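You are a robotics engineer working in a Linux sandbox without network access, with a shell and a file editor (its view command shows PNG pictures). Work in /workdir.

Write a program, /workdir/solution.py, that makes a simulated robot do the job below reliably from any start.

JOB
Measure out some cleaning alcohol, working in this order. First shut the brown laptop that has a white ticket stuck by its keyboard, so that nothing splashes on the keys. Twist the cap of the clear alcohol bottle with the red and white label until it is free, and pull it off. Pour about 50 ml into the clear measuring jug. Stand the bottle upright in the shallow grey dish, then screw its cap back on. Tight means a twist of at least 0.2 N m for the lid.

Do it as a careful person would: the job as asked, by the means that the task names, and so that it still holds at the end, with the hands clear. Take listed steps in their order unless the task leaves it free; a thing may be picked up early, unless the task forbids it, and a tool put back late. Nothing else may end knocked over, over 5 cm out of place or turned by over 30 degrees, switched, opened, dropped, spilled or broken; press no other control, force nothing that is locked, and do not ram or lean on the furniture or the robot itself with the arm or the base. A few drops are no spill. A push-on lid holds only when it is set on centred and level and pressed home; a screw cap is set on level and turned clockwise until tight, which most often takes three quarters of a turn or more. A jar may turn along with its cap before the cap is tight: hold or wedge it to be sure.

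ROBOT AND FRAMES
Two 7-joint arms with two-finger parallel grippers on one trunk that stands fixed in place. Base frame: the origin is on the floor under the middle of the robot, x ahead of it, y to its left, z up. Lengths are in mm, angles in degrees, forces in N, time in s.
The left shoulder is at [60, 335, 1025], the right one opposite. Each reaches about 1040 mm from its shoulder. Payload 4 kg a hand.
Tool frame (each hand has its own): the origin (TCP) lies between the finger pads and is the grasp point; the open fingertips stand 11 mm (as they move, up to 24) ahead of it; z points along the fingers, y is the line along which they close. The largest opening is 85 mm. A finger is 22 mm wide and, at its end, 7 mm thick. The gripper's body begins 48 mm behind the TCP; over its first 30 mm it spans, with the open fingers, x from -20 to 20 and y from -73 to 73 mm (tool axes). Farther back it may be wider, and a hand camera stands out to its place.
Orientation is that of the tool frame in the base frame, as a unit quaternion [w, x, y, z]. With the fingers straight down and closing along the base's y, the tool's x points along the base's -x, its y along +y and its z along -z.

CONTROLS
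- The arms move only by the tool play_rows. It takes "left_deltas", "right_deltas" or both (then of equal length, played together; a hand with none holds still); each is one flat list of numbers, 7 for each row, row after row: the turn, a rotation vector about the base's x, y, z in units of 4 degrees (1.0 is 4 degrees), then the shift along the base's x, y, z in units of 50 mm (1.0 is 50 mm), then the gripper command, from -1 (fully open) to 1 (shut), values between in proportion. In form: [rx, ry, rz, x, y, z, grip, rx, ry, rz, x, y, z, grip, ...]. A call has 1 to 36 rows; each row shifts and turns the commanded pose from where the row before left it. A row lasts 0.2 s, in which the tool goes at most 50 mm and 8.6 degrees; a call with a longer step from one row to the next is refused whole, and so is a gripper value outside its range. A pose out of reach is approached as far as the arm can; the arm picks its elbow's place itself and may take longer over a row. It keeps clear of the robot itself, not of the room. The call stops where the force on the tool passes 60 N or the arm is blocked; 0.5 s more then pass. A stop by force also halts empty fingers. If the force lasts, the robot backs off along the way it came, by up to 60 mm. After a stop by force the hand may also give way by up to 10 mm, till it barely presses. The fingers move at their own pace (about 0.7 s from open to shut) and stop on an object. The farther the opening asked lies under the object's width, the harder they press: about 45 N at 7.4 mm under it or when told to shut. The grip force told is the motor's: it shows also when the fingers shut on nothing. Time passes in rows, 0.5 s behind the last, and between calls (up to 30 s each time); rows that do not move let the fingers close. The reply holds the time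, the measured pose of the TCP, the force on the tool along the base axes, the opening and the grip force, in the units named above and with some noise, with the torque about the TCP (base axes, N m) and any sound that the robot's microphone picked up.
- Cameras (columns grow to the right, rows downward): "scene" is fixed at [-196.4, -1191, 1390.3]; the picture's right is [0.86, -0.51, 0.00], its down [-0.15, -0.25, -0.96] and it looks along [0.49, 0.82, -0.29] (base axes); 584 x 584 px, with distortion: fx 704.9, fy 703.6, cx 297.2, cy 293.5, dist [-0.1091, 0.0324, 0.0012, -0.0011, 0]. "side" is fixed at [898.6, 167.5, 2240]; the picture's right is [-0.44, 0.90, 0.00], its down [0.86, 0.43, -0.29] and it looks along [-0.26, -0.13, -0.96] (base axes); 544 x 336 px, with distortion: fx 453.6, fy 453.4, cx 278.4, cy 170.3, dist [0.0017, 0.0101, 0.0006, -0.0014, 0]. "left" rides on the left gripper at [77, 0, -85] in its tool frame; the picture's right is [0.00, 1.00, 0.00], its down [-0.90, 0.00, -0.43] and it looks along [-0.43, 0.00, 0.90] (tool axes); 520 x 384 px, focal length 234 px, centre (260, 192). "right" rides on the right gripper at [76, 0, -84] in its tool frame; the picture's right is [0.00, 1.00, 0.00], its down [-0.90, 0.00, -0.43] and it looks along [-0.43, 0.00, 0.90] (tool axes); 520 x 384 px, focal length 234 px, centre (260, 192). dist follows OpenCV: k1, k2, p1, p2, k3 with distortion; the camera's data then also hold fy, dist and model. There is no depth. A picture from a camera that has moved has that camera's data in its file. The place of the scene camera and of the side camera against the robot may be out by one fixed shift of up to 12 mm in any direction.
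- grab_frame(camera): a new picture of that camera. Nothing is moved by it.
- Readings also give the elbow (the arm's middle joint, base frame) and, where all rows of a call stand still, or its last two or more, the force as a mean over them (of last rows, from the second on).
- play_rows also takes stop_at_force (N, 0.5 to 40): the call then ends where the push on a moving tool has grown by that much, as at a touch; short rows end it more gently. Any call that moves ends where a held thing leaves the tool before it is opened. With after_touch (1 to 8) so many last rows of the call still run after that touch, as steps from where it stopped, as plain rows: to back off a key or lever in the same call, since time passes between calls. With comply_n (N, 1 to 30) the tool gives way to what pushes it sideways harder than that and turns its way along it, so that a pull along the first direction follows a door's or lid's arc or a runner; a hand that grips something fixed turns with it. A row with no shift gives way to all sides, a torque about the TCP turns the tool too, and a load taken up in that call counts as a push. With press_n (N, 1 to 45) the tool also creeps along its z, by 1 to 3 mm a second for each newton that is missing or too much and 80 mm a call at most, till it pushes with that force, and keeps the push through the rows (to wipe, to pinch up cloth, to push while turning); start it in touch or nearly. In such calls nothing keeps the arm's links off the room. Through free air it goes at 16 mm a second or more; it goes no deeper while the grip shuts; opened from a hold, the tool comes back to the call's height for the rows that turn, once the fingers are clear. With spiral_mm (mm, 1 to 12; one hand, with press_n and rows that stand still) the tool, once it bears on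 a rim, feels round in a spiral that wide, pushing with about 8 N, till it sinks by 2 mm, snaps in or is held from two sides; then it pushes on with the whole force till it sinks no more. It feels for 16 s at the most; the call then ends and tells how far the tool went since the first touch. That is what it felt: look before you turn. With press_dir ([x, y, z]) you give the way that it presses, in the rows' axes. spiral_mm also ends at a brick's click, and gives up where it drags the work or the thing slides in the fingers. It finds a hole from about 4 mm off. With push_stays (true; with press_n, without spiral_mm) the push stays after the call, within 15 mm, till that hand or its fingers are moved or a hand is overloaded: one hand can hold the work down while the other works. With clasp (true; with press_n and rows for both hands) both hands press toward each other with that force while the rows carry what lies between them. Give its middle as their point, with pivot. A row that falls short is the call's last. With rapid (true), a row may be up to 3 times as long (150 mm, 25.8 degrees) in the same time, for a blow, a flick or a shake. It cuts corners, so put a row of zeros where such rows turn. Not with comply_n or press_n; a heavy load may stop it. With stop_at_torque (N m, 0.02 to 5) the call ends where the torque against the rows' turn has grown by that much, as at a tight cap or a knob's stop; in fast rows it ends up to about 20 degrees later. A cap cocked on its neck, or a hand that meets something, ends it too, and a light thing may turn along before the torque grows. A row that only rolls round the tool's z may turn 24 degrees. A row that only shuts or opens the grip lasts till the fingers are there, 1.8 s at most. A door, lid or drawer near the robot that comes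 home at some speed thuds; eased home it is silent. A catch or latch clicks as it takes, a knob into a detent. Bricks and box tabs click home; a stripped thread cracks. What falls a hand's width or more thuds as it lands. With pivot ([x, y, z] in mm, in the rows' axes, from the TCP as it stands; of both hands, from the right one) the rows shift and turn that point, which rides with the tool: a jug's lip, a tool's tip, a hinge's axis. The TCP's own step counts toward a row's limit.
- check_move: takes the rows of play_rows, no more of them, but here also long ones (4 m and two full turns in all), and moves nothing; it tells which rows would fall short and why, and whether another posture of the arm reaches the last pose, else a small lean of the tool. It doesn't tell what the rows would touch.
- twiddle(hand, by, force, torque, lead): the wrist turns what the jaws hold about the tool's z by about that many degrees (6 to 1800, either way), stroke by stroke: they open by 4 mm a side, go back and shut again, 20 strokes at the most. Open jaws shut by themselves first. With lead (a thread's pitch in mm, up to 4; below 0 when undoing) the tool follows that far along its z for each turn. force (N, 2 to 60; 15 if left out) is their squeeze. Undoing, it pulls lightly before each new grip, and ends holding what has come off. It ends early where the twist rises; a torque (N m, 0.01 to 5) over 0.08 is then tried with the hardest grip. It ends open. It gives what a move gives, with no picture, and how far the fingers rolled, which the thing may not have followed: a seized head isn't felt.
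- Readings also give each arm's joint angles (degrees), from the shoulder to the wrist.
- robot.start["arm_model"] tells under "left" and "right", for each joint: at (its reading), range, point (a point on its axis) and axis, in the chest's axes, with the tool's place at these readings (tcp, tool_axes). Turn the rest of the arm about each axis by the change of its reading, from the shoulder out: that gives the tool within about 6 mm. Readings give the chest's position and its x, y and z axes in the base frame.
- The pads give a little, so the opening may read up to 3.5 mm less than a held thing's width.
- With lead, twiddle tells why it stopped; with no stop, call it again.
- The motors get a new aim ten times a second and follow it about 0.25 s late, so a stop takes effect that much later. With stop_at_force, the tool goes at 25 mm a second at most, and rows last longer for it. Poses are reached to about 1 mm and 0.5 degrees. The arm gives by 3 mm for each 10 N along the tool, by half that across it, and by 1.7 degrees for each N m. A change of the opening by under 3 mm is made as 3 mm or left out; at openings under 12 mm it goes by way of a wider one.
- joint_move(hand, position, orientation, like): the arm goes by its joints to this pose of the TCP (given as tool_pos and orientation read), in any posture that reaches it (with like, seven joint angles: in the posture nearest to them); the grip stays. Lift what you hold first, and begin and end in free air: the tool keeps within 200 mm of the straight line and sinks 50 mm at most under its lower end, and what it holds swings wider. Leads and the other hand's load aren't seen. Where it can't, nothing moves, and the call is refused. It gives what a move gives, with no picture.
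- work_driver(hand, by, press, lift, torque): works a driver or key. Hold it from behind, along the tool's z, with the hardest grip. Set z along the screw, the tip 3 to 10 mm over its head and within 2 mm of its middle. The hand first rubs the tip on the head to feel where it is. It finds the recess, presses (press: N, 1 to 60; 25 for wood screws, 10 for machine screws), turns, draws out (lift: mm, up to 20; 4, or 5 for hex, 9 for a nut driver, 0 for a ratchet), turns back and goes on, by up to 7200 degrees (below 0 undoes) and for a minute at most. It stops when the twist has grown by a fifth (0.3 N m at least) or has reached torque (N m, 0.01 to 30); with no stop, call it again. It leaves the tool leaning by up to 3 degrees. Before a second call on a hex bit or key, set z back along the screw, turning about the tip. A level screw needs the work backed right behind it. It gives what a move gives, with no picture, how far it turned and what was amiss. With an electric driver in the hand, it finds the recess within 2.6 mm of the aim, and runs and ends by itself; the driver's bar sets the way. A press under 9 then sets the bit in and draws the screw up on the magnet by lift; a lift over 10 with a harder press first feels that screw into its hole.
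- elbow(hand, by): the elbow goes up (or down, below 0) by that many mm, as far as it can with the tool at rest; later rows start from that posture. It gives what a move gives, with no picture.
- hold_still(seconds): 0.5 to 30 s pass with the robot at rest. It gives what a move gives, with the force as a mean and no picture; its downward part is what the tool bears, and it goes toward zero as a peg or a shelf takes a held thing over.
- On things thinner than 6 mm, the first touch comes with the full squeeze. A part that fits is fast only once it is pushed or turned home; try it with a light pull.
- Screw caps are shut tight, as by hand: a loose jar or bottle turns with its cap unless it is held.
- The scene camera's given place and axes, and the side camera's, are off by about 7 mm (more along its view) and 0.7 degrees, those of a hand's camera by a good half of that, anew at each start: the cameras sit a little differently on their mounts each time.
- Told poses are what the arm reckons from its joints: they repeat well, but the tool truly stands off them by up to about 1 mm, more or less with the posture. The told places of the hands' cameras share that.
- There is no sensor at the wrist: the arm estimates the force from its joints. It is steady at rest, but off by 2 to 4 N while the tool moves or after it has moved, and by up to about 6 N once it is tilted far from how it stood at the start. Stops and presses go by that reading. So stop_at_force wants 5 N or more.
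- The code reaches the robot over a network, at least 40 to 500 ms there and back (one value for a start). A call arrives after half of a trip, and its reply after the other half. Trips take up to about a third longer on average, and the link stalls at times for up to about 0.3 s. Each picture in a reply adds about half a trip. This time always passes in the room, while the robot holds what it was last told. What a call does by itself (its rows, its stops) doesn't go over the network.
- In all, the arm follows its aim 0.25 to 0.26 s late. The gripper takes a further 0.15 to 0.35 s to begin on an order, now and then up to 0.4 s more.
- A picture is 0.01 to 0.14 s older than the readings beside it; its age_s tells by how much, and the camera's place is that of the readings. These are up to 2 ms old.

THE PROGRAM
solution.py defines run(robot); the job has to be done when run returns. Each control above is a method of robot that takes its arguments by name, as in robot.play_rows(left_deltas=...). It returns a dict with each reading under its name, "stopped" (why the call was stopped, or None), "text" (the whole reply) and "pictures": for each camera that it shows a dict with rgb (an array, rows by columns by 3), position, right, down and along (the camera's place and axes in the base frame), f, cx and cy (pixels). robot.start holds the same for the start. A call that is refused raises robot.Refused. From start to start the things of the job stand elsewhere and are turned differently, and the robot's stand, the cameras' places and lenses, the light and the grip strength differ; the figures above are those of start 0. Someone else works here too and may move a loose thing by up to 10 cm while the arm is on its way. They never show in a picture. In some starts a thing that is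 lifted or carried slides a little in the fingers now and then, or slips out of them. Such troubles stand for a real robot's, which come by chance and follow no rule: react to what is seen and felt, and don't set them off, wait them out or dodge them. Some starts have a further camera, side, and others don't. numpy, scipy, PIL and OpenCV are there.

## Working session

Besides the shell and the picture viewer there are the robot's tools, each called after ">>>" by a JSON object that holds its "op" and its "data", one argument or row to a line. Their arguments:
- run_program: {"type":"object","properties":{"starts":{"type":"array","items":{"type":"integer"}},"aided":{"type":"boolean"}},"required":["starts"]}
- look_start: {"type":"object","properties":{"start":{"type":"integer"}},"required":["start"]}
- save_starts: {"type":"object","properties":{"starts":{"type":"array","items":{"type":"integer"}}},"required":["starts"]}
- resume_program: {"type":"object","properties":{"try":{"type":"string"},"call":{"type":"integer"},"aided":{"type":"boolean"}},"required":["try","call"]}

Start 0 reads:
clock: 0.0
left_tool_pos: [382.2, 255.8, 1148.7]
left_orientation: [0.0, 0.0, 1.0, 0.0]
left_force: [0.0, 0.0, 0.0]
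left_ft_torque: [0.0, 0.0, 0.0]
left_grip_width: 85.1
left_gripper_force: 0.1
left_joint angles: [1.5, 2.6, -11.9, 85.1, 0.5, 92.4, 166.6]
left_elbow: [78.2, 335.1, 1445.1]
right_tool_pos: [360.8, -107.1, 1148.6]
right_orientation: [0.0, 0.002, 1.0, 0.0]
right_force: [0.0, 0.0, 0.0]
right_ft_torque: [0.0, 0.0, 0.0]
right_grip_width: 85.1
right_gripper_force: 0.2
right_joint angles: [35.5, 8.3, -0.9, 78.6, 0.1, 93.1, 143.4]
right_elbow: [113.1, -299.1, 1440.9]
chest position: [-0.1, -0.1, 1024.8]
chest axes: [[1.0, 0.0, 0.0], [0.0, 1.0, 0.0], [0.0, 0.0, 1.0]]
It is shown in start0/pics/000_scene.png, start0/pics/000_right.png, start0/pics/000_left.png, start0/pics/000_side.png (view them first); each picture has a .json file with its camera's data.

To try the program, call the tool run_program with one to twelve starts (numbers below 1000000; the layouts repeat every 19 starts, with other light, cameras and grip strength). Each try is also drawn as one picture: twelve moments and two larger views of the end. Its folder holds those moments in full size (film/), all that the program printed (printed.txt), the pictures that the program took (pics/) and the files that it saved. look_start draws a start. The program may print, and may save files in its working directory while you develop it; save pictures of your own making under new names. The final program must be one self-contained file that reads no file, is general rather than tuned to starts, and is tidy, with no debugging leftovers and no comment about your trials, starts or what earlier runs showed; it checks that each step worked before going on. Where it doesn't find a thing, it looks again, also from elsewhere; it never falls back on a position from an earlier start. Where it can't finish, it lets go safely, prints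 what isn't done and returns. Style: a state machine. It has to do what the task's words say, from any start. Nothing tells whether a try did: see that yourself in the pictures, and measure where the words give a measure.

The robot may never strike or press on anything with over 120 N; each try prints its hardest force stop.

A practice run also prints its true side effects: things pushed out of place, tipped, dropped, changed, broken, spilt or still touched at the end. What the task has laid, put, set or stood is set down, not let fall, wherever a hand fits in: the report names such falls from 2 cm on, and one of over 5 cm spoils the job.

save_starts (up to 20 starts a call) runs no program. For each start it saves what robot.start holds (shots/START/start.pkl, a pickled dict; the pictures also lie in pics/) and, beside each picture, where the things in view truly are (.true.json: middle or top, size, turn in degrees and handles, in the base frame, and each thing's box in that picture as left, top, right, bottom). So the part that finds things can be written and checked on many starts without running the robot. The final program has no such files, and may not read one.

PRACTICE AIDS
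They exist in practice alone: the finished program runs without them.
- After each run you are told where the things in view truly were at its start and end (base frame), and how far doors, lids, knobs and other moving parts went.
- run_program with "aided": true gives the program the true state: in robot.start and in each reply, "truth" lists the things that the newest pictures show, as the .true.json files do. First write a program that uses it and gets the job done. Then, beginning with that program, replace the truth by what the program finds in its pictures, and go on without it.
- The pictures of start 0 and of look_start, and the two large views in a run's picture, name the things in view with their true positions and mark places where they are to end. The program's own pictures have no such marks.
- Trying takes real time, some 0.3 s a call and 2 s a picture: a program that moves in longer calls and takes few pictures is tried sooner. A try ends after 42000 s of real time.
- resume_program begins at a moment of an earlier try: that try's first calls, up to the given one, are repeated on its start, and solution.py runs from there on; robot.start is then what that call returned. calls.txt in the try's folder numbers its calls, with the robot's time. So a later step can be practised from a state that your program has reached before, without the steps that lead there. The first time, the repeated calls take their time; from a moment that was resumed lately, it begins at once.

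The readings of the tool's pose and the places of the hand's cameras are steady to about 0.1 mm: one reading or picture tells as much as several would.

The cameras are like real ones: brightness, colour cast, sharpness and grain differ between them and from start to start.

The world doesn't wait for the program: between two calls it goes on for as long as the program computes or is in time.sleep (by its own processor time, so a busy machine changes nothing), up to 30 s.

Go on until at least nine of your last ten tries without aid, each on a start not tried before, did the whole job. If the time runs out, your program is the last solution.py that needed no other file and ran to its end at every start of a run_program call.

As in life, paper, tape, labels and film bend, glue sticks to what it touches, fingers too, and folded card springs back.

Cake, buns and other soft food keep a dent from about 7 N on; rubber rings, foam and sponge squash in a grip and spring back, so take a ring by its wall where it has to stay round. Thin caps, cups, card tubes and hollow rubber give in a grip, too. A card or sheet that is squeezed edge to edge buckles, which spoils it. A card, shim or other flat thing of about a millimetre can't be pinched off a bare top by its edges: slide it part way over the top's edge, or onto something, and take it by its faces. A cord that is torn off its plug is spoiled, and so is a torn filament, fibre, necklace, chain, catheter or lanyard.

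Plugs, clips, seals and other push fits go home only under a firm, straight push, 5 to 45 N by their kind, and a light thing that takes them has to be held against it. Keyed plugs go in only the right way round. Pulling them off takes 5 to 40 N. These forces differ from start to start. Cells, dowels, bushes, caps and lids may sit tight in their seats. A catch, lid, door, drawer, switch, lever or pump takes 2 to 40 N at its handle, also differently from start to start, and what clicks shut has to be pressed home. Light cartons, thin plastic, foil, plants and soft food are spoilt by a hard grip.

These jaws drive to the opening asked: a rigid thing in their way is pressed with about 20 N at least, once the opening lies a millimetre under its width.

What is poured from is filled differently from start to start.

```bash
cd /workdir; ls -laR . | head -50; nproc; free -g; python3 -V; pip list 2>/dev/null | head -50
```

```text
.:
total 16
drwxr-xr-x  4 agent agent 4096 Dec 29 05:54 .
drwxr-xr-x 22 root  root  4096 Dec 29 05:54 ..
drwxr-xr-x  2 agent agent 4096 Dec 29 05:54 pics
drwxr-xr-x  3 agent agent 4096 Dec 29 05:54 start0

./pics:
total 8
drwxr-xr-x 2 agent agent 4096 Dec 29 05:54 .
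drwxr-xr-x 4 agent agent 4096 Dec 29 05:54 ..

./start0:
total 12
drwxr-xr-x 3 agent agent 4096 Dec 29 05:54 .
drwxr-xr-x 4 agent agent 4096 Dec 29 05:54 ..
drwxr-xr-x 2 agent agent 4096 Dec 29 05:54 pics

./start0/pics:
total 1204
drwxr-xr-x 2 agent agent   4096 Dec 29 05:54 .
drwxr-xr-x 3 agent agent   4096 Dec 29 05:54 ..
-rw-r--r-- 1 agent agent    191 Jan  1  1970 000_left.json
-rw-r--r-- 1 agent agent 268866 Jan  1  1970 000_left.png
-rw-r--r-- 1 agent agent    196 Jan  1  1970 000_right.json
-rw-r--r-- 1 agent agent 248671 Jan  1  1970 000_right.png
-rw-r--r-- 1 agent agent    276 Jan  1  1970 000_scene.json
-rw-r--r-- 1 agent agent 448094 Jan  1  1970 000_scene.png
-rw-r--r-- 1 agent agent    274 Jan  1  1970 000_side.json
-rw-r--r-- 1 agent agent 236170 Jan  1  1970 000_side.png
2
               total        used        free      shared  buff/cache   available
Mem:               3           0           3           0           0           3
Swap:              0           0           0
Python 3.13.15
```

View /workdir/start0/pics/000_scene.png

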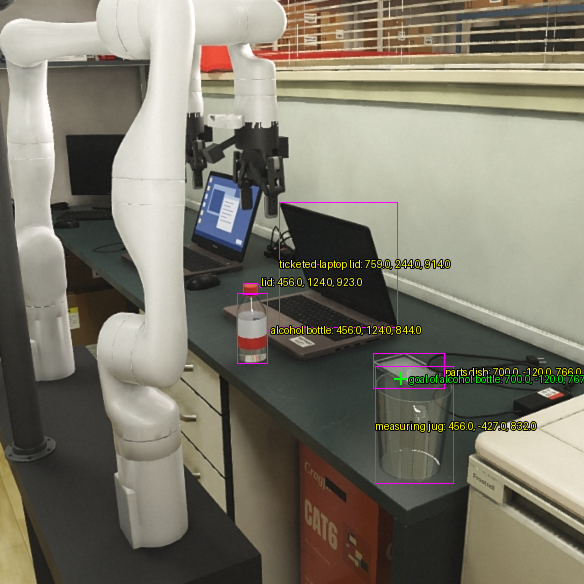

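View /workdir/start0/pics/000_right.png

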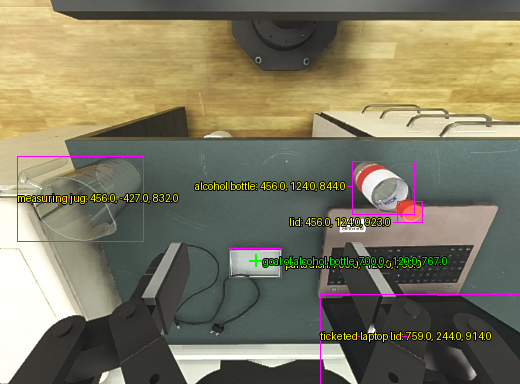

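View /workdir/start0/pics/000_left.png

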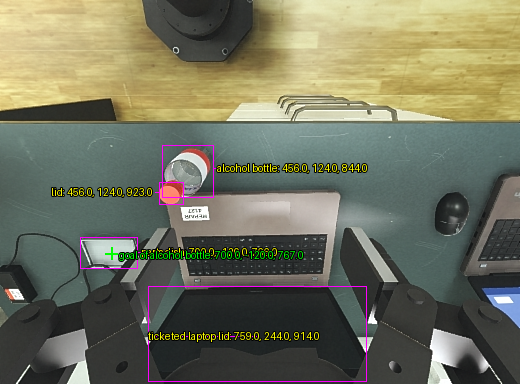

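View /workdir/start0/pics/000_side.png

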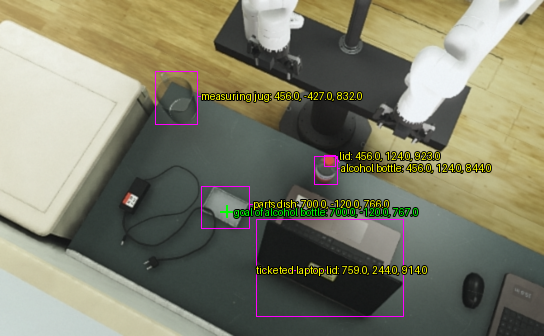

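>>> {"op": "save_starts", "data": {
  "starts": [0,1,2,3,4,5,6,7,8,9,10,11,12,13,14,15,16,17,18]
}}

```text
shots/0: start.pkl, pics/000_scene.true.json, pics/000_right.true.json, pics/000_left.true.json, pics/000_side.true.json
shots/1: start.pkl, pics/000_scene.true.json, pics/000_right.true.json, pics/000_left.true.json, pics/000_side.true.json
shots/2: start.pkl, pics/000_scene.true.json, pics/000_right.true.json, pics/000_left.true.json, pics/000_side.true.json
shots/3: start.pkl, pics/000_scene.true.json, pics/000_right.true.json, pics/000_left.true.json, pics/000_side.true.json
shots/4: start.pkl, pics/000_scene.true.json, pics/000_right.true.json, pics/000_left.true.json, pics/000_side.true.json
shots/5: start.pkl, pics/000_scene.true.json, pics/000_right.true.json, pics/000_left.true.json, pics/000_side.true.json
shots/6: start.pkl, pics/000_scene.true.json, pics/000_right.true.json, pics/000_left.true.json, pics/000_side.true.json
shots/7: start.pkl, pics/000_scene.true.json, pics/000_right.true.json, pics/000_left.true.json, pics/000_side.true.json
shots/8: start.pkl, pics/000_scene.true.json, pics/000_right.true.json, pics/000_left.true.json, pics/000_side.true.json
shots/9: start.pkl, pics/000_scene.true.json, pics/000_right.true.json, pics/000_left.true.json, pics/000_side.true.json
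shots/10: start.pkl, pics/000_scene.true.json, pics/000_right.true.json, pics/000_left.true.json, pics/000_side.true.json
shots/11: start.pkl, pics/000_scene.true.json, pics/000_right.true.json, pics/000_left.true.json, pics/000_side.true.json
shots/12: start.pkl, pics/000_scene.true.json, pics/000_right.true.json, pics/000_left.true.json, pics/000_side.true.json
shots/13: start.pkl, pics/000_scene.true.json, pics/000_right.true.json, pics/000_left.true.json, pics/000_side.true.json
shots/14: start.pkl, pics/000_scene.true.json, pics/000_right.true.json, pics/000_left.true.json, pics/000_side.true.json
shots/15: start.pkl, pics/000_scene.true.json, pics/000_right.true.json, pics/000_left.true.json, pics/000_side.true.json
shots/16: start.pkl, pics/000_scene.true.json, pics/000_right.true.json, pics/000_left.true.json, pics/000_side.true.json
shots/17: start.pkl, pics/000_scene.true.json, pics/000_right.true.json, pics/000_left.true.json, pics/000_side.true.json
shots/18: start.pkl, pics/000_scene.true.json, pics/000_right.true.json, pics/000_left.true.json, pics/000_side.true.json
```

```bash
cd /workdir; cat start0/pics/*.json; python3 -c "
import numpy, scipy, cv2, PIL; print(numpy.__version__, scipy.__version__, cv2.__version__, PIL.__version__)"; python3 -c "import matplotlib" ; python3 -c "import sklearn"; python3 -c "import torch"; which gcc g++
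```

```text
{"position": [305.6, 256.2, 1233.2], "right": [-0.0011, 1.0, -0.0005], "down": [0.9027, 0.0013, 0.4304], "along": [0.4304, 0.0, -0.9027], "f": 233.8, "cx": 260.0, "cy": 192.0, "age_s": 0.049}{"position": [283.4, -107.9, 1233.3], "right": [0.0021, 1.0, -0.0001], "down": [0.9031, -0.0019, 0.4295], "along": [0.4295, -0.0009, -0.9031], "f": 233.8, "cx": 260.0, "cy": 192.0, "age_s": 0.028}{"position": [-196.4, -1191.0, 1390.3], "right": [0.858, -0.5137, 0.0], "down": [-0.1514, -0.253, -0.9556], "along": [0.4908, 0.8199, -0.2948], "f": 704.9, "cx": 297.2, "cy": 293.5, "fy": 703.6, "dist": [-0.1091, 0.0324, 0.0012, -0.0011, 0], "model": "radial", "age_s": 0.041}{"position": [898.6, 167.5, 2240.0], "right": [-0.4445, 0.8958, 0.0], "down": [0.8571, 0.4253, -0.2908], "along": [-0.2605, -0.1292, -0.9568], "f": 453.6, "cx": 278.4, "cy": 170.3, "fy": 453.4, "dist": [0.0017, 0.0101, 0.0006, -0.0014, 0], "model": "radial", "age_s": 0.045}2.3.5 1.16.1 4.12.0 12.3.0Traceback (most recent call last):
  File "<string>", line 1, in <module>
    import matplotlib
ModuleNotFoundError: No module named 'matplotlib'
Traceback (most recent call last):
  File "<string>", line 1, in <module>
    import sklearn
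ModuleNotFoundError: No module named 'sklearn'
Traceback (most recent call last):
  File "<string>", line 1, in <module>
    import torch
ModuleNotFoundError: No module named 'torch'
which: no gcc in (/usr/local/sbin:/usr/local/bin:/usr/sbin:/usr/bin:/sbin:/bin)
which: no g++ in (/usr/local/sbin:/usr/local/bin:/usr/sbin:/usr/bin:/sbin:/bin)
```

```bash
cd /workdir; ls shots/0 shots/0/pics; cat shots/0/pics/000_scene.true.json; echo; cat shots/0/pics/000_left.true.json; echo; python3 -c "
import pickle
s=pickle.load(open('shots/0/start.pkl','rb'))
for k,v in s.items():
    if k=='pictures':
        for c,p in v.items(): print(c,{a:(b.shape if a=='rgb' else b) for a,b in p.items()})
    else: print(k,':',v)
"
```

```text
shots/0:
pics
start.pkl

shots/0/pics:
000_left.json
000_left.png
000_left.true.json
000_right.json
000_right.png
000_right.true.json
000_scene.json
000_scene.png
000_scene.true.json
000_side.json
000_side.png
000_side.true.json
{"time_s": 0.0, "things": [{"name": "ticketed laptop lid", "centre": [759.0, 244.0, 914.0], "handles": [[713.0, 243.0, 1039.0]], "moves": "turns", "axis": [-0.02, 1.0, 0.0], "pivot": [805.0, 245.0, 786.0], "now": 70.0, "shut_open": [0.0, 112.0], "box": [279, 202, 397, 327]}, {"name": "alcohol bottle", "centre": [456.0, 124.0, 844.0], "size": [64.0, 64.0, 168.0], "yaw": 114.0, "tilt": 0, "foot_top_z": [760.0, 928.0], "box": [237, 293, 267, 363]}, {"name": "measuring jug", "centre": [456.0, -427.0, 832.0], "size": [173.0, 120.0, 145.0], "yaw": -122.0, "tilt": 0, "foot_top_z": [760.0, 905.0], "handles": [[414.0, -495.0, 840.0]], "box": [375, 366, 453, 483]}, {"name": "parts dish", "centre": [700.0, -120.0, 766.0], "size": [130.0, 90.0, 12.0], "yaw": 90.0, "tilt": 0, "foot_top_z": [760.0, 772.0], "box": [373, 353, 444, 388]}, {"name":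 "lid", "centre": [456.0, 124.0, 923.0], "size": [30.0, 30.0, 16.0], "yaw": 114.0, "tilt": 0, "foot_top_z": [915.0, 931.0], "box": [243, 283, 257, 294]}]}
{"time_s": 0.0, "things": [{"name": "ticketed laptop lid", "centre": [759.0, 244.0, 914.0], "handles": [[713.0, 243.0, 1039.0]], "moves": "turns", "axis": [-0.02, 1.0, 0.0], "pivot": [805.0, 245.0, 786.0], "now": 70.0, "shut_open": [0.0, 112.0], "box": [148, 286, 366, 381]}, {"name": "alcohol bottle", "centre": [456.0, 124.0, 844.0], "size": [64.0, 64.0, 168.0], "yaw": 114.0, "tilt": 0, "foot_top_z": [760.0, 928.0], "box": [162, 145, 213, 197]}, {"name": "measuring jug", "centre": [456.0, -427.0, 832.0], "size": [173.0, 120.0, 145.0], "yaw": -122.0, "tilt": 0, "foot_top_z": [760.0, 905.0], "handles": [[414.0, -495.0, 840.0]]}, {"name": "parts dish", "centre": [700.0, -120.0, 766.0], "size": [130.0, 90.0, 12.0], "yaw": 90.0, "tilt": 0, "foot_top_z": [760.0, 772.0], "box": [80, 237, 137, 268]}, {"name": "lid", "centre": [456.0, 124.0, 923.0], "size": [30.0, 30.0, 16.0], "yaw": 114.0, "tilt": 0, "foot_top_z": [915.0, 931.0], "box": [159, 182, 183, 204]}]}
stopped : None
text : clock: 0.0
left_tool_pos: [382.2, 255.8, 1148.7]
left_orientation: [0.0, 0.0, 1.0, 0.0]
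left_force: [0.0, 0.0, 0.0]
left_ft_torque: [0.0, 0.0, 0.0]
left_grip_width: 85.1
left_gripper_force: 0.1
left_joint angles: [1.5, 2.6, -11.9, 85.1, 0.5, 92.4, 166.6]
left_elbow: [78.2, 335.1, 1445.1]
right_tool_pos: [360.8, -107.1, 1148.6]
right_orientation: [0.0, 0.002, 1.0, 0.0]
right_force: [0.0, 0.0, 0.0]
right_ft_torque: [0.0, 0.0, 0.0]
right_grip_width: 85.1
right_gripper_force: 0.2
right_joint angles: [35.5, 8.3, -0.9, 78.6, 0.1, 93.1, 143.4]
right_elbow: [113.1, -299.1, 1440.9]
chest position: [-0.1, -0.1, 1024.8]
chest axes: [[1.0, 0.0, 0.0], [0.0, 1.0, 0.0], [0.0, 0.0, 1.0]]
clock : 0.0
left_tool_pos : [382.2, 255.8, 1148.7]
left_orientation : [0.0, 0.0, 1.0, 0.0]
left_force : [0.0, 0.0, 0.0]
left_ft_torque : [0.0, 0.0, 0.0]
left_grip_width : 85.1
left_gripper_force : 0.1
left_joint angles : [1.5, 2.6, -11.9, 85.1, 0.5, 92.4, 166.6]
left_elbow : [78.2, 335.1, 1445.1]
right_tool_pos : [360.8, -107.1, 1148.6]
right_orientation : [0.0, 0.002, 1.0, 0.0]
right_force : [0.0, 0.0, 0.0]
right_ft_torque : [0.0, 0.0, 0.0]
right_grip_width : 85.1
right_gripper_force : 0.2
right_joint angles : [35.5, 8.3, -0.9, 78.6, 0.1, 93.1, 143.4]
right_elbow : [113.1, -299.1, 1440.9]
chest position : [-0.1, -0.1, 1024.8]
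chest axes : [[1.0, 0.0, 0.0], [0.0, 1.0, 0.0], [0.0, 0.0, 1.0]]
scene {'position': array([ -196.4, -1191. ,  1390.3]), 'right': array([ 0.858 , -0.5137,  0.    ]), 'down': array([-0.1514, -0.253 , -0.9556]), 'along': array([ 0.4908,  0.8199, -0.2948]), 'f': 704.9, 'cx': 297.2, 'cy': 293.5, 'fy': 703.6, 'dist': array([-0.1091,  0.0324,  0.0012, -0.0011,  0.    ]), 'model': 'radial', 'age_s': 0.041, 'rgb': (584, 584, 3)}
right {'position': array([ 283.4, -107.9, 1233.3]), 'right': array([ 2.1e-03,  1.0e+00, -1.0e-04]), 'down': array([ 0.9031, -0.0019,  0.4295]), 'along': array([ 4.295e-01, -9.000e-04, -9.031e-01]), 'f': 233.8, 'cx': 260.0, 'cy': 192.0, 'age_s': 0.028, 'rgb': (384, 520, 3)}
left {'position': array([ 305.6,  256.2, 1233.2]), 'right': array([-1.1e-03,  1.0e+00, -5.0e-04]), 'down': array([0.9027, 0.0013, 0.4304]), 'along': array([ 0.4304,  0.    , -0.9027]), 'f': 233.8, 'cx': 260.0, 'cy': 192.0, 'age_s': 0.049, 'rgb': (384, 520, 3)}
side {'position': array([ 898.6,  167.5, 2240. ]), 'right': array([-0.4445,  0.8958,  0.    ]), 'down': array([ 0.8571,  0.4253, -0.2908]), 'along': array([-0.2605, -0.1292, -0.9568]), 'f': 453.6, 'cx': 278.4, 'cy': 170.3, 'fy': 453.4, 'dist': array([ 0.0017,  0.0101,  0.0006, -0.0014,  0.    ]), 'model': 'radial', 'age_s': 0.045, 'rgb': (336, 544, 3)}
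arm_model : {'left': {'at': [1.51, 2.6, -11.87, 85.09, 0.52, 92.36, 166.65], 'range': [[-175.0, 175.0], [-126.0, 126.0], [-175.0, 175.0], [2.0, 145.0], [-175.0, 175.0], [-117.0, 117.0], [-175.0, 175.0]], 'point': [[60.0, 330.0, -128.4], [60.1, 335.4, 0.0], [69.8, 341.5, 210.2], [77.9, 335.0, 420.4], [279.1, 280.8, 429.1], [382.0, 256.2, 433.4], [382.0, 256.0, 266.0]], 'axis': [[0.0, 0.0, -1.0], [0.0263, 0.9997, 0.0], [0.0453, -0.0012, 0.999], [0.2312, 0.9729, -0.0093], [0.9722, -0.2306, 0.0413], [0.2308, 0.973, -0.0003], [0.0, -0.0003, -1.0]], 'slides': [False, False, False, False, False, False, False], 'tcp': [382.0, 255.9, 123.9], 'tool_axes': [[-1.0, -0.0001, 0.0], [-0.0001, 1.0, -0.0003], [0.0, -0.0003, -1.0]]}, 'right': {'at': [35.54, 8.31, -0.92, 78.59, 0.09, 93.11, 143.4], 'range': [[-175.0, 175.0], [-126.0, 126.0], [-175.0, 175.0], [2.0, 145.0], [-175.0, 175.0], [-117.0, 117.0], [-175.0, 175.0]], 'point': [[60.0, -330.0, -128.4], [63.1, -334.4, 0.0], [91.6, -321.9, 208.2], [112.6, -299.1, 416.4], [276.2, -170.3, 427.6], [361.2, -107.4, 433.3], [361.0, -107.1, 265.9]], 'axis': [[0.0, 0.0, 1.0], [-0.5813, 0.8137, 0.0], [-0.1177, -0.0841, -0.9895], [-0.5941, 0.8044, 0.0023], [-0.8033, -0.5931, -0.054], [-0.594, 0.8045, 0.0007], [0.0006, -0.0004, 1.0]], 'slides': [False, False, False, False, False, False, False], 'tcp': [360.9, -107.1, 123.8], 'tool_axes': [[-1.0, 0.0028, 0.0006], [0.0028, 1.0, 0.0004], [-0.0006, 0.0004, -1.0]]}}
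```

```bash
cd /workdir; mkdir -p dev view; cat > dev/summ.py <<'E'
import pickle,json,glob,sys,os
import numpy as np
for s in sorted(int(x) for x in os.listdir('shots')):
    st=pickle.load(open(f'shots/{s}/start.pkl','rb'))
    th={}
    for f in glob.glob(f'shots/{s}/pics/*.true.json'):
        for t in json.load(open(f))['things']: th[t['name']]=t
    print('==',s,list(st['pictures']),'L',st['left_tool_pos'],'R',st['right_tool_pos'],'chest',st['chest position'], 'scene',st['pictures']['scene']['position'],st['pictures']['scene']['rgb'].shape, st['pictures']['left']['rgb'].shape,st['pictures']['left']['f'])
    for n,t in th.items():
        print('   ',n,{k:v for k,v in t.items() if k not in('name','box','moves','tilt')})
E
python3 dev/summ.py
```

```text
== 0 ['scene', 'right', 'left', 'side'] L [382.2, 255.8, 1148.7] R [360.8, -107.1, 1148.6] chest [-0.1, -0.1, 1024.8] scene [ -196.4 -1191.   1390.3] (584, 584, 3) (384, 520, 3) 233.8
    ticketed laptop lid {'centre': [759.0, 244.0, 914.0], 'handles': [[713.0, 243.0, 1039.0]], 'axis': [-0.02, 1.0, 0.0], 'pivot': [805.0, 245.0, 786.0], 'now': 70.0, 'shut_open': [0.0, 112.0]}
    alcohol bottle {'centre': [456.0, 124.0, 844.0], 'size': [64.0, 64.0, 168.0], 'yaw': 114.0, 'foot_top_z': [760.0, 928.0]}
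    measuring jug {'centre': [456.0, -427.0, 832.0], 'size': [173.0, 120.0, 145.0], 'yaw': -122.0, 'foot_top_z': [760.0, 905.0], 'handles': [[414.0, -495.0, 840.0]]}
    parts dish {'centre': [700.0, -120.0, 766.0], 'size': [130.0, 90.0, 12.0], 'yaw': 90.0, 'foot_top_z': [760.0, 772.0]}
    lid {'centre': [456.0, 124.0, 923.0], 'size': [30.0, 30.0, 16.0], 'yaw': 114.0, 'foot_top_z': [915.0, 931.0]}
== 1 ['scene', 'right', 'left', 'side'] L [431.8, 157.8, 1148.7] R [376.3, -263.9, 1149.3] chest [-0.1, -0.0, 1024.7] scene [ 373.6  683.7 1213.3] (584, 584, 3) (384, 520, 3) 233.8
    ticketed laptop lid {'centre': [909.0, 144.0, 914.0], 'handles': [[863.0, 143.0, 1039.0]], 'axis': [-0.02, 1.0, 0.0], 'pivot': [955.0, 145.0, 786.0], 'now': 70.0, 'shut_open': [0.0, 112.0]}
    alcohol bottle {'centre': [686.0, -186.0, 844.0], 'size': [64.0, 64.0, 168.0], 'yaw': 96.0, 'foot_top_z': [760.0, 928.0]}
    measuring jug {'centre': [603.0, -393.0, 832.0], 'size': [173.0, 120.0, 145.0], 'yaw': 6.0, 'foot_top_z': [760.0, 905.0], 'handles': [[683.0, -385.0, 840.0]]}
    parts dish {'centre': [850.0, -220.0, 766.0], 'size': [130.0, 90.0, 12.0], 'yaw': 90.0, 'foot_top_z': [760.0, 772.0]}
    lid {'centre': [686.0, -186.0, 923.0], 'size': [30.0, 30.0, 16.0], 'yaw': 96.0, 'foot_top_z': [915.0, 931.0]}
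== 2 ['scene', 'right', 'left', 'side'] L [422.4, 181.0, 1149.0] R [362.8, -100.5, 1148.8] chest [-0.2, 0.1, 1024.8] scene [ -36.2  986.7 1291.2] (584, 584, 3) (384, 520, 3) 233.8
    ticketed laptop lid {'centre': [759.0, 194.0, 914.0], 'handles': [[713.0, 193.0, 1039.0]], 'axis': [-0.02, 1.0, 0.0], 'pivot': [805.0, 195.0, 786.0], 'now': 70.0, 'shut_open': [0.0, 112.0]}
    alcohol bottle {'centre': [457.0, 56.0, 844.0], 'size': [64.0, 64.0, 168.0], 'yaw': 21.0, 'foot_top_z': [760.0, 928.0]}
    measuring jug {'centre': [513.0, -422.0, 832.0], 'size': [173.0, 120.0, 145.0], 'yaw': -79.0, 'foot_top_z': [760.0, 905.0], 'handles': [[528.0, -501.0, 840.0]]}
    parts dish {'centre': [700.0, -170.0, 766.0], 'size': [130.0, 90.0, 12.0], 'yaw': 90.0, 'foot_top_z': [760.0, 772.0]}
    lid {'centre': [457.0, 56.0, 923.0], 'size': [30.0, 30.0, 16.0], 'yaw': 21.0, 'foot_top_z': [915.0, 931.0]}
== 3 ['scene', 'right', 'left', 'side'] L [361.3, 284.6, 1209.5] R [368.3, -75.8, 1148.9] chest [-0.0, -0.0, 1024.9] scene [  64.3  780.5 1283.6] (584, 584, 3) (384, 520, 3) 233.8
    ticketed laptop lid {'centre': [809.0, 344.0, 914.0], 'handles': [[763.0, 343.0, 1039.0]], 'axis': [-0.02, 1.0, 0.0], 'pivot': [855.0, 345.0, 786.0], 'now': 70.0, 'shut_open': [0.0, 112.0]}
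    alcohol bottle {'centre': [466.0, 130.0, 844.0], 'size': [64.0, 64.0, 168.0], 'yaw': -39.0, 'foot_top_z': [760.0, 928.0]}
    measuring jug {'centre': [579.0, -268.0, 832.0], 'size': [173.0, 120.0, 145.0], 'yaw': 47.0, 'foot_top_z': [760.0, 905.0], 'handles': [[634.0, -210.0, 840.0]]}
    parts dish {'centre': [750.0, -20.0, 766.0], 'size': [130.0, 90.0, 12.0], 'yaw': 90.0, 'foot_top_z': [760.0, 772.0]}
    lid {'centre': [466.0, 130.0, 923.0], 'size': [30.0, 30.0, 16.0], 'yaw': -39.0, 'foot_top_z': [915.0, 931.0]}
== 4 ['scene', 'right', 'left', 'side'] L [330.6, 552.9, 1176.0] R [428.5, -166.0, 1148.5] chest [-0.1, -0.0, 1024.8] scene [ -41.4  823.5 1243. ] (584, 584, 3) (384, 520, 3) 233.8
    ticketed laptop lid {'centre': [809.0, 194.0, 914.0], 'handles': [[763.0, 193.0, 1039.0]], 'axis': [-0.02, 1.0, 0.0], 'pivot': [855.0, 195.0, 786.0], 'now': 70.0, 'shut_open': [0.0, 112.0]}
    alcohol bottle {'centre': [562.0, -100.0, 844.0], 'size': [64.0, 64.0, 168.0], 'yaw': -54.0, 'foot_top_z': [760.0, 928.0]}
    measuring jug {'centre': [564.0, -447.0, 832.0], 'size': [173.0, 120.0, 145.0], 'yaw': -144.0, 'foot_top_z': [760.0, 905.0], 'handles': [[499.0, -494.0, 840.0]]}
    parts dish {'centre': [750.0, -170.0, 766.0], 'size': [130.0, 90.0, 12.0], 'yaw': 90.0, 'foot_top_z': [760.0, 772.0]}
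    lid {'centre': [562.0, -100.0, 923.0], 'size': [30.0, 30.0, 16.0], 'yaw': -54.0, 'foot_top_z': [915.0, 931.0]}
== 5 ['scene', 'right', 'left', 'side'] L [334.5, 171.2, 1175.4] R [356.8, -116.4, 1178.1] chest [-0.2, -0.0, 1025.0] scene [-124.5 1383.4 1305. ] (584, 584, 3) (384, 520, 3) 233.8
    ticketed laptop lid {'centre': [859.0, 244.0, 914.0], 'handles': [[813.0, 243.0, 1039.0]], 'axis': [-0.02, 1.0, 0.0], 'pivot': [905.0, 245.0, 786.0], 'now': 70.0, 'shut_open': [0.0, 112.0]}
    alcohol bottle {'centre': [683.0, -60.0, 844.0], 'size': [64.0, 64.0, 168.0], 'yaw': 5.0, 'foot_top_z': [760.0, 928.0]}
    measuring jug {'centre': [679.0, -321.0, 832.0], 'size': [173.0, 120.0, 145.0], 'yaw': -126.0, 'foot_top_z': [760.0, 905.0], 'handles': [[632.0, -386.0, 840.0]]}
    parts dish {'centre': [800.0, -120.0, 766.0], 'size': [130.0, 90.0, 12.0], 'yaw': 90.0, 'foot_top_z': [760.0, 772.0]}
    lid {'centre': [683.0, -60.0, 923.0], 'size': [30.0, 30.0, 16.0], 'yaw': 4.0, 'foot_top_z': [915.0, 931.0]}
== 6 ['scene', 'right', 'left', 'side'] L [319.8, 198.4, 1236.5] R [342.4, -156.2, 1201.2] chest [0.1, -0.0, 1024.7] scene [  38.2 -755.1 1344.4] (584, 584, 3) (384, 520, 3) 233.8
    ticketed laptop lid {'centre': [859.0, 294.0, 914.0], 'handles': [[813.0, 293.0, 1039.0]], 'axis': [-0.02, 1.0, 0.0], 'pivot': [905.0, 295.0, 786.0], 'now': 70.0, 'shut_open': [0.0, 112.0]}
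    alcohol bottle {'centre': [546.0, -43.0, 844.0], 'size': [64.0, 64.0, 168.0], 'yaw': 178.0, 'foot_top_z': [760.0, 928.0]}
    measuring jug {'centre': [722.0, -329.0, 832.0], 'size': [173.0, 120.0, 145.0], 'yaw': 18.0, 'foot_top_z': [760.0, 905.0], 'handles': [[798.0, -305.0, 840.0]]}
    parts dish {'centre': [800.0, -70.0, 766.0], 'size': [130.0, 90.0, 12.0], 'yaw': 90.0, 'foot_top_z': [760.0, 772.0]}
    lid {'centre': [546.0, -43.0, 923.0], 'size': [30.0, 30.0, 16.0], 'yaw': 178.0, 'foot_top_z': [915.0, 931.0]}
== 7 ['scene', 'right', 'left', 'side'] L [397.3, 230.8, 1149.0] R [355.4, -124.3, 1148.9] chest [0.0, 0.0, 1024.9] scene [  77.9 -661.1 1159.4] (584, 584, 3) (384, 520, 3) 233.8
    ticketed laptop lid {'centre': [859.0, 244.0, 914.0], 'handles': [[813.0, 243.0, 1039.0]], 'axis': [-0.02, 1.0, 0.0], 'pivot': [905.0, 245.0, 786.0], 'now': 70.0, 'shut_open': [0.0, 112.0]}
    alcohol bottle {'centre': [698.0, -58.0, 844.0], 'size': [64.0, 64.0, 168.0], 'yaw': -165.0, 'foot_top_z': [760.0, 928.0]}
    measuring jug {'centre': [542.0, -159.0, 832.0], 'size': [173.0, 120.0, 145.0], 'yaw': -105.0, 'foot_top_z': [760.0, 905.0], 'handles': [[521.0, -237.0, 840.0]]}
    parts dish {'centre': [800.0, -120.0, 766.0], 'size': [130.0, 90.0, 12.0], 'yaw': 90.0, 'foot_top_z': [760.0, 772.0]}
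    lid {'centre': [698.0, -58.0, 923.0], 'size': [30.0, 30.0, 16.0], 'yaw': -165.0, 'foot_top_z': [915.0, 931.0]}
== 8 ['scene', 'right', 'left', 'side'] L [297.1, 230.7, 1244.4] R [365.6, -88.8, 1149.1] chest [-0.0, 0.1, 1024.7] scene [ 106.8  809.6 1243.2] (584, 584, 3) (384, 520, 3) 233.8
    ticketed laptop lid {'centre': [809.0, 344.0, 914.0], 'handles': [[763.0, 343.0, 1039.0]], 'axis': [-0.02, 1.0, 0.0], 'pivot': [855.0, 345.0, 786.0], 'now': 70.0, 'shut_open': [0.0, 112.0]}
    alcohol bottle {'centre': [493.0, 25.0, 844.0], 'size': [64.0, 64.0, 168.0], 'yaw': 3.0, 'foot_top_z': [760.0, 928.0]}
    measuring jug {'centre': [563.0, -182.0, 832.0], 'size': [173.0, 120.0, 145.0], 'yaw': 139.0, 'foot_top_z': [760.0, 905.0], 'handles': [[502.0, -130.0, 840.0]]}
    parts dish {'centre': [750.0, -20.0, 766.0], 'size': [130.0, 90.0, 12.0], 'yaw': 90.0, 'foot_top_z': [760.0, 772.0]}
    lid {'centre': [493.0, 25.0, 923.0], 'size': [30.0, 30.0, 16.0], 'yaw': 3.0, 'foot_top_z': [915.0, 931.0]}
== 9 ['scene', 'right', 'left', 'side'] L [371.2, 61.7, 1148.9] R [321.1, -196.1, 1212.2] chest [0.1, 0.1, 1024.9] scene [ 188.4  584.4 1321.1] (584, 584, 3) (384, 520, 3) 233.8
    ticketed laptop lid {'centre': [809.0, 144.0, 914.0], 'handles': [[763.0, 143.0, 1039.0]], 'axis': [-0.02, 1.0, 0.0], 'pivot': [855.0, 145.0, 786.0], 'now': 70.0, 'shut_open': [0.0, 112.0]}
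    alcohol bottle {'centre': [650.0, -240.0, 844.0], 'size': [64.0, 64.0, 168.0], 'yaw': -27.0, 'foot_top_z': [760.0, 928.0]}
    measuring jug {'centre': [554.0, -415.0, 832.0], 'size': [173.0, 120.0, 145.0], 'yaw': -24.0, 'foot_top_z': [760.0, 905.0], 'handles': [[628.0, -448.0, 840.0]]}
    parts dish {'centre': [750.0, -220.0, 766.0], 'size': [130.0, 90.0, 12.0], 'yaw': 90.0, 'foot_top_z': [760.0, 772.0]}
    lid {'centre': [650.0, -240.0, 923.0], 'size': [30.0, 30.0, 16.0], 'yaw': -27.0, 'foot_top_z': [915.0, 931.0]}
== 10 ['scene', 'right', 'left', 'side'] L [329.9, 180.8, 1208.1] R [424.5, -176.6, 1148.8] chest [-0.0, 0.1, 1024.9] scene [-415.4 1125.1 1538.8] (584, 584, 3) (384, 520, 3) 233.8
    ticketed laptop lid {'centre': [909.0, 244.0, 914.0], 'handles': [[863.0, 243.0, 1039.0]], 'axis': [-0.02, 1.0, 0.0], 'pivot': [955.0, 245.0, 786.0], 'now': 70.0, 'shut_open': [0.0, 112.0]}
    alcohol bottle {'centre': [579.0, -6.0, 844.0], 'size': [64.0, 64.0, 168.0], 'yaw': -59.0, 'foot_top_z': [760.0, 928.0]}
    measuring jug {'centre': [797.0, -401.0, 832.0], 'size': [173.0, 120.0, 145.0], 'yaw': 89.0, 'foot_top_z': [760.0, 905.0], 'handles': [[799.0, -321.0, 840.0]]}
    parts dish {'centre': [850.0, -120.0, 766.0], 'size': [130.0, 90.0, 12.0], 'yaw': 90.0, 'foot_top_z': [760.0, 772.0]}
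    lid {'centre': [579.0, -6.0, 923.0], 'size': [30.0, 30.0, 16.0], 'yaw': -59.0, 'foot_top_z': [915.0, 931.0]}
== 11 ['scene', 'right', 'left', 'side'] L [366.3, 277.8, 1206.5] R [366.5, -84.6, 1148.6] chest [0.0, 0.0, 1024.9] scene [   3.7 1090.2 1352.1] (584, 584, 3) (384, 520, 3) 233.8
    ticketed laptop lid {'centre': [809.0, 344.0, 914.0], 'handles': [[763.0, 343.0, 1039.0]], 'axis': [-0.02, 1.0, 0.0], 'pivot': [855.0, 345.0, 786.0], 'now': 70.0, 'shut_open': [0.0, 112.0]}
    alcohol bottle {'centre': [558.0, 60.0, 844.0], 'size': [64.0, 64.0, 168.0], 'yaw': 36.0, 'foot_top_z': [760.0, 928.0]}
    measuring jug {'centre': [516.0, -218.0, 832.0], 'size': [173.0, 120.0, 145.0], 'yaw': 83.0, 'foot_top_z': [760.0, 905.0], 'handles': [[526.0, -139.0, 840.0]]}
    parts dish {'centre': [750.0, -20.0, 766.0], 'size': [130.0, 90.0, 12.0], 'yaw': 90.0, 'foot_top_z': [760.0, 772.0]}
    lid {'centre': [558.0, 60.0, 923.0], 'size': [30.0, 30.0, 16.0], 'yaw': 36.0, 'foot_top_z': [915.0, 931.0]}
== 12 ['scene', 'right', 'left', 'side'] L [461.4, 583.2, 1148.5] R [419.3, -346.4, 1148.7] chest [0.1, -0.2, 1024.7] scene [ 114.8 -887.5 1168.7] (584, 584, 3) (384, 520, 3) 233.8
    ticketed laptop lid {'centre': [759.0, 144.0, 914.0], 'handles': [[713.0, 143.0, 1039.0]], 'axis': [-0.02, 1.0, 0.0], 'pivot': [805.0, 145.0, 786.0], 'now': 70.0, 'shut_open': [0.0, 112.0]}
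    alcohol bottle {'centre': [566.0, -236.0, 844.0], 'size': [64.0, 64.0, 168.0], 'yaw': -95.0, 'foot_top_z': [760.0, 928.0]}
    measuring jug {'centre': [548.0, -444.0, 832.0], 'size': [173.0, 120.0, 145.0], 'yaw': -65.0, 'foot_top_z': [760.0, 905.0], 'handles': [[582.0, -517.0, 840.0]]}
    parts dish {'centre': [700.0, -220.0, 766.0], 'size': [130.0, 90.0, 12.0], 'yaw': 90.0, 'foot_top_z': [760.0, 772.0]}
    lid {'centre': [566.0, -236.0, 923.0], 'size': [30.0, 30.0, 16.0], 'yaw': -95.0, 'foot_top_z': [915.0, 931.0]}
    computer mouse {'centre': [588.0, 599.0, 777.0], 'size': [62.0, 110.0, 35.0], 'yaw': -80.0, 'foot_top_z': [760.0, 795.0]}
== 13 ['scene', 'right', 'left', 'side'] L [347.0, 145.4, 1194.5] R [323.0, -193.2, 1220.6] chest [0.1, 0.1, 1024.7] scene [ 368.2  749.1 1250.6] (584, 584, 3) (384, 520, 3) 233.8
    ticketed laptop lid {'centre': [909.0, 194.0, 914.0], 'handles': [[863.0, 193.0, 1039.0]], 'axis': [-0.02, 1.0, 0.0], 'pivot': [955.0, 195.0, 786.0], 'now': 70.0, 'shut_open': [0.0, 112.0]}
    alcohol bottle {'centre': [581.0, -114.0, 844.0], 'size': [64.0, 64.0, 168.0], 'yaw': 44.0, 'foot_top_z': [760.0, 928.0]}
    measuring jug {'centre': [654.0, -291.0, 832.0], 'size': [173.0, 120.0, 145.0], 'yaw': -108.0, 'foot_top_z': [760.0, 905.0], 'handles': [[629.0, -367.0, 840.0]]}
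    parts dish {'centre': [850.0, -170.0, 766.0], 'size': [130.0, 90.0, 12.0], 'yaw': 90.0, 'foot_top_z': [760.0, 772.0]}
    lid {'centre': [581.0, -114.0, 923.0], 'size': [30.0, 30.0, 16.0], 'yaw': 44.0, 'foot_top_z': [915.0, 931.0]}
== 14 ['scene', 'right', 'left', 'side'] L [348.2, 528.2, 1149.1] R [312.1, -209.8, 1210.4] chest [-0.0, -0.0, 1024.8] scene [ -40.3 -823.9 1325.4] (584, 584, 3) (384, 520, 3) 233.8
    ticketed laptop lid {'centre': [709.0, 144.0, 914.0], 'handles': [[663.0, 143.0, 1039.0]], 'axis': [-0.02, 1.0, 0.0], 'pivot': [755.0, 145.0, 786.0], 'now': 70.0, 'shut_open': [0.0, 112.0]}
    alcohol bottle {'centre': [406.0, -120.0, 844.0], 'size': [64.0, 64.0, 168.0], 'yaw': -68.0, 'foot_top_z': [760.0, 928.0]}
    measuring jug {'centre': [425.0, -446.0, 832.0], 'size': [173.0, 120.0, 145.0], 'yaw': 63.0, 'foot_top_z': [760.0, 905.0], 'handles': [[461.0, -374.0, 840.0]]}
    parts dish {'centre': [650.0, -220.0, 766.0], 'size': [130.0, 90.0, 12.0], 'yaw': 90.0, 'foot_top_z': [760.0, 772.0]}
    lid {'centre': [406.0, -120.0, 923.0], 'size': [30.0, 30.0, 16.0], 'yaw': -68.0, 'foot_top_z': [915.0, 931.0]}
    computer mouse {'centre': [538.0, 599.0, 777.0], 'size': [62.0, 110.0, 35.0], 'yaw': -80.0, 'foot_top_z': [760.0, 795.0]}
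== 15 ['scene', 'right', 'left', 'side'] L [457.8, 42.0, 1148.2] R [287.3, -242.4, 1251.1] chest [-0.1, -0.0, 1024.7] scene [ -275.7 -1074.3  1262. ] (584, 584, 3) (384, 520, 3) 233.8
    ticketed laptop lid {'centre': [759.0, 144.0, 914.0], 'handles': [[713.0, 143.0, 1039.0]], 'axis': [-0.02, 1.0, 0.0], 'pivot': [805.0, 145.0, 786.0], 'now': 70.0, 'shut_open': [0.0, 112.0]}
    alcohol bottle {'centre': [547.0, -258.0, 844.0], 'size': [64.0, 64.0, 168.0], 'yaw': -148.0, 'foot_top_z': [760.0, 928.0]}
    measuring jug {'centre': [579.0, -457.0, 832.0], 'size': [173.0, 120.0, 145.0], 'yaw': -16.0, 'foot_top_z': [760.0, 905.0], 'handles': [[656.0, -480.0, 840.0]]}
    parts dish {'centre': [700.0, -220.0, 766.0], 'size': [130.0, 90.0, 12.0], 'yaw': 90.0, 'foot_top_z': [760.0, 772.0]}
    lid {'centre': [547.0, -258.0, 923.0], 'size': [30.0, 30.0, 16.0], 'yaw': -149.0, 'foot_top_z': [915.0, 931.0]}
    ticketed laptop {'centre': [670.0, 142.0, 770.0], 'size': [385.0, 285.0, 20.0], 'yaw': -89.0, 'foot_top_z': [760.0, 780.0]}
== 16 ['scene', 'right', 'left', 'side'] L [256.5, 619.9, 1148.9] R [457.1, -49.8, 1149.0] chest [-0.1, 0.1, 1024.7] scene [ -79.3  896.1 1258.4] (584, 584, 3) (384, 520, 3) 233.8
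    ticketed laptop lid {'centre': [759.0, 294.0, 914.0], 'handles': [[713.0, 293.0, 1039.0]], 'axis': [-0.02, 1.0, 0.0], 'pivot': [805.0, 295.0, 786.0], 'now': 70.0, 'shut_open': [0.0, 112.0]}
    alcohol bottle {'centre': [461.0, 152.0, 844.0], 'size': [64.0, 64.0, 168.0], 'yaw': -140.0, 'foot_top_z': [760.0, 928.0]}
    measuring jug {'centre': [574.0, -241.0, 832.0], 'size': [173.0, 120.0, 145.0], 'yaw': 18.0, 'foot_top_z': [760.0, 905.0], 'handles': [[650.0, -216.0, 840.0]]}
    parts dish {'centre': [700.0, -70.0, 766.0], 'size': [130.0, 90.0, 12.0], 'yaw': 90.0, 'foot_top_z': [760.0, 772.0]}
    lid {'centre': [461.0, 152.0, 923.0], 'size': [30.0, 30.0, 16.0], 'yaw': -140.0, 'foot_top_z': [915.0, 931.0]}
== 17 ['scene', 'right', 'left', 'side'] L [325.7, 557.7, 1197.2] R [344.9, -150.3, 1222.4] chest [0.1, 0.1, 1024.7] scene [-101.4 -725.1 1403.1] (584, 584, 3) (384, 520, 3) 233.8
    ticketed laptop lid {'centre': [859.0, 194.0, 914.0], 'handles': [[813.0, 193.0, 1039.0]], 'axis': [-0.02, 1.0, 0.0], 'pivot': [905.0, 195.0, 786.0], 'now': 70.0, 'shut_open': [0.0, 112.0]}
    alcohol bottle {'centre': [571.0, -67.0, 844.0], 'size': [64.0, 64.0, 168.0], 'yaw': -92.0, 'foot_top_z': [760.0, 928.0]}
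    measuring jug {'centre': [710.0, -458.0, 832.0], 'size': [173.0, 120.0, 145.0], 'yaw': -120.0, 'foot_top_z': [760.0, 905.0], 'handles': [[670.0, -528.0, 840.0]]}
    parts dish {'centre': [800.0, -170.0, 766.0], 'size': [130.0, 90.0, 12.0], 'yaw': 90.0, 'foot_top_z': [760.0, 772.0]}
    lid {'centre': [571.0, -67.0, 923.0], 'size': [30.0, 30.0, 16.0], 'yaw': -92.0, 'foot_top_z': [915.0, 931.0]}
== 18 ['scene', 'right', 'left', 'side'] L [329.0, 553.7, 1148.6] R [393.7, -238.5, 1148.9] chest [-0.1, -0.0, 1024.9] scene [ -77.3 1214.9 1264.7] (584, 584, 3) (384, 520, 3) 233.8
    ticketed laptop lid {'centre': [809.0, 194.0, 914.0], 'handles': [[763.0, 193.0, 1039.0]], 'axis': [-0.02, 1.0, 0.0], 'pivot': [855.0, 195.0, 786.0], 'now': 70.0, 'shut_open': [0.0, 112.0]}
    alcohol bottle {'centre': [503.0, -83.0, 844.0], 'size': [64.0, 64.0, 168.0], 'yaw': 134.0, 'foot_top_z': [760.0, 928.0]}
    measuring jug {'centre': [616.0, -449.0, 832.0], 'size': [173.0, 120.0, 145.0], 'yaw': 113.0, 'foot_top_z': [760.0, 905.0], 'handles': [[585.0, -374.0, 840.0]]}
    parts dish {'centre': [750.0, -170.0, 766.0], 'size': [130.0, 90.0, 12.0], 'yaw': 90.0, 'foot_top_z': [760.0, 772.0]}
    lid {'centre': [503.0, -83.0, 923.0], 'size': [30.0, 30.0, 16.0], 'yaw': 133.0, 'foot_top_z': [915.0, 931.0]}
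```

```bash
cd /workdir; cat > dev/mont.py <<'E'
import sys,cv2,numpy as np
def mont(files,out,cols,scale=1.0,labels=None):
    ims=[cv2.imread(f) if isinstance(f,str) else f for f in files]
    ims=[cv2.resize(i,None,fx=scale,fy=scale,interpolation=cv2.INTER_AREA if scale<1 else cv2.INTER_CUBIC) for i in ims]
    h=max(i.shape[0] for i in ims);w=max(i.shape[1] for i in ims)
    rows=(len(ims)+cols-1)//cols
    M=np.zeros((rows*h,cols*w,3),np.uint8)
    for k,i in enumerate(ims):
        i=i.copy()
        lab=labels[k] if labels else (files[k].split('/')[-1] if isinstance(files[k],str) else str(k))
        cv2.putText(i,str(lab),(3,14),0,0.5,(0,255,255),1)
        M[k//cols*h:k//cols*h+i.shape[0],k%cols*w:k%cols*w+i.shape[1]]=i
    cv2.imwrite(out,M)
if __name__=='__main__':
    mont(sys.argv[4:],sys.argv[1],int(sys.argv[2]),float(sys.argv[3]))
E
python3 -c "
import sys; sys.path.insert(0,'dev')
from mont import mont
mont([f'shots/{s}/pics/000_scene.png' for s in range(1,10)],'view/a.png',3,1,list(range(1,10)))
mont([f'shots/{s}/pics/000_right.png' for s in range(0,12)],'view/b.png',3,1,list(range(0,12)))
"
```

```text
(no output)
```

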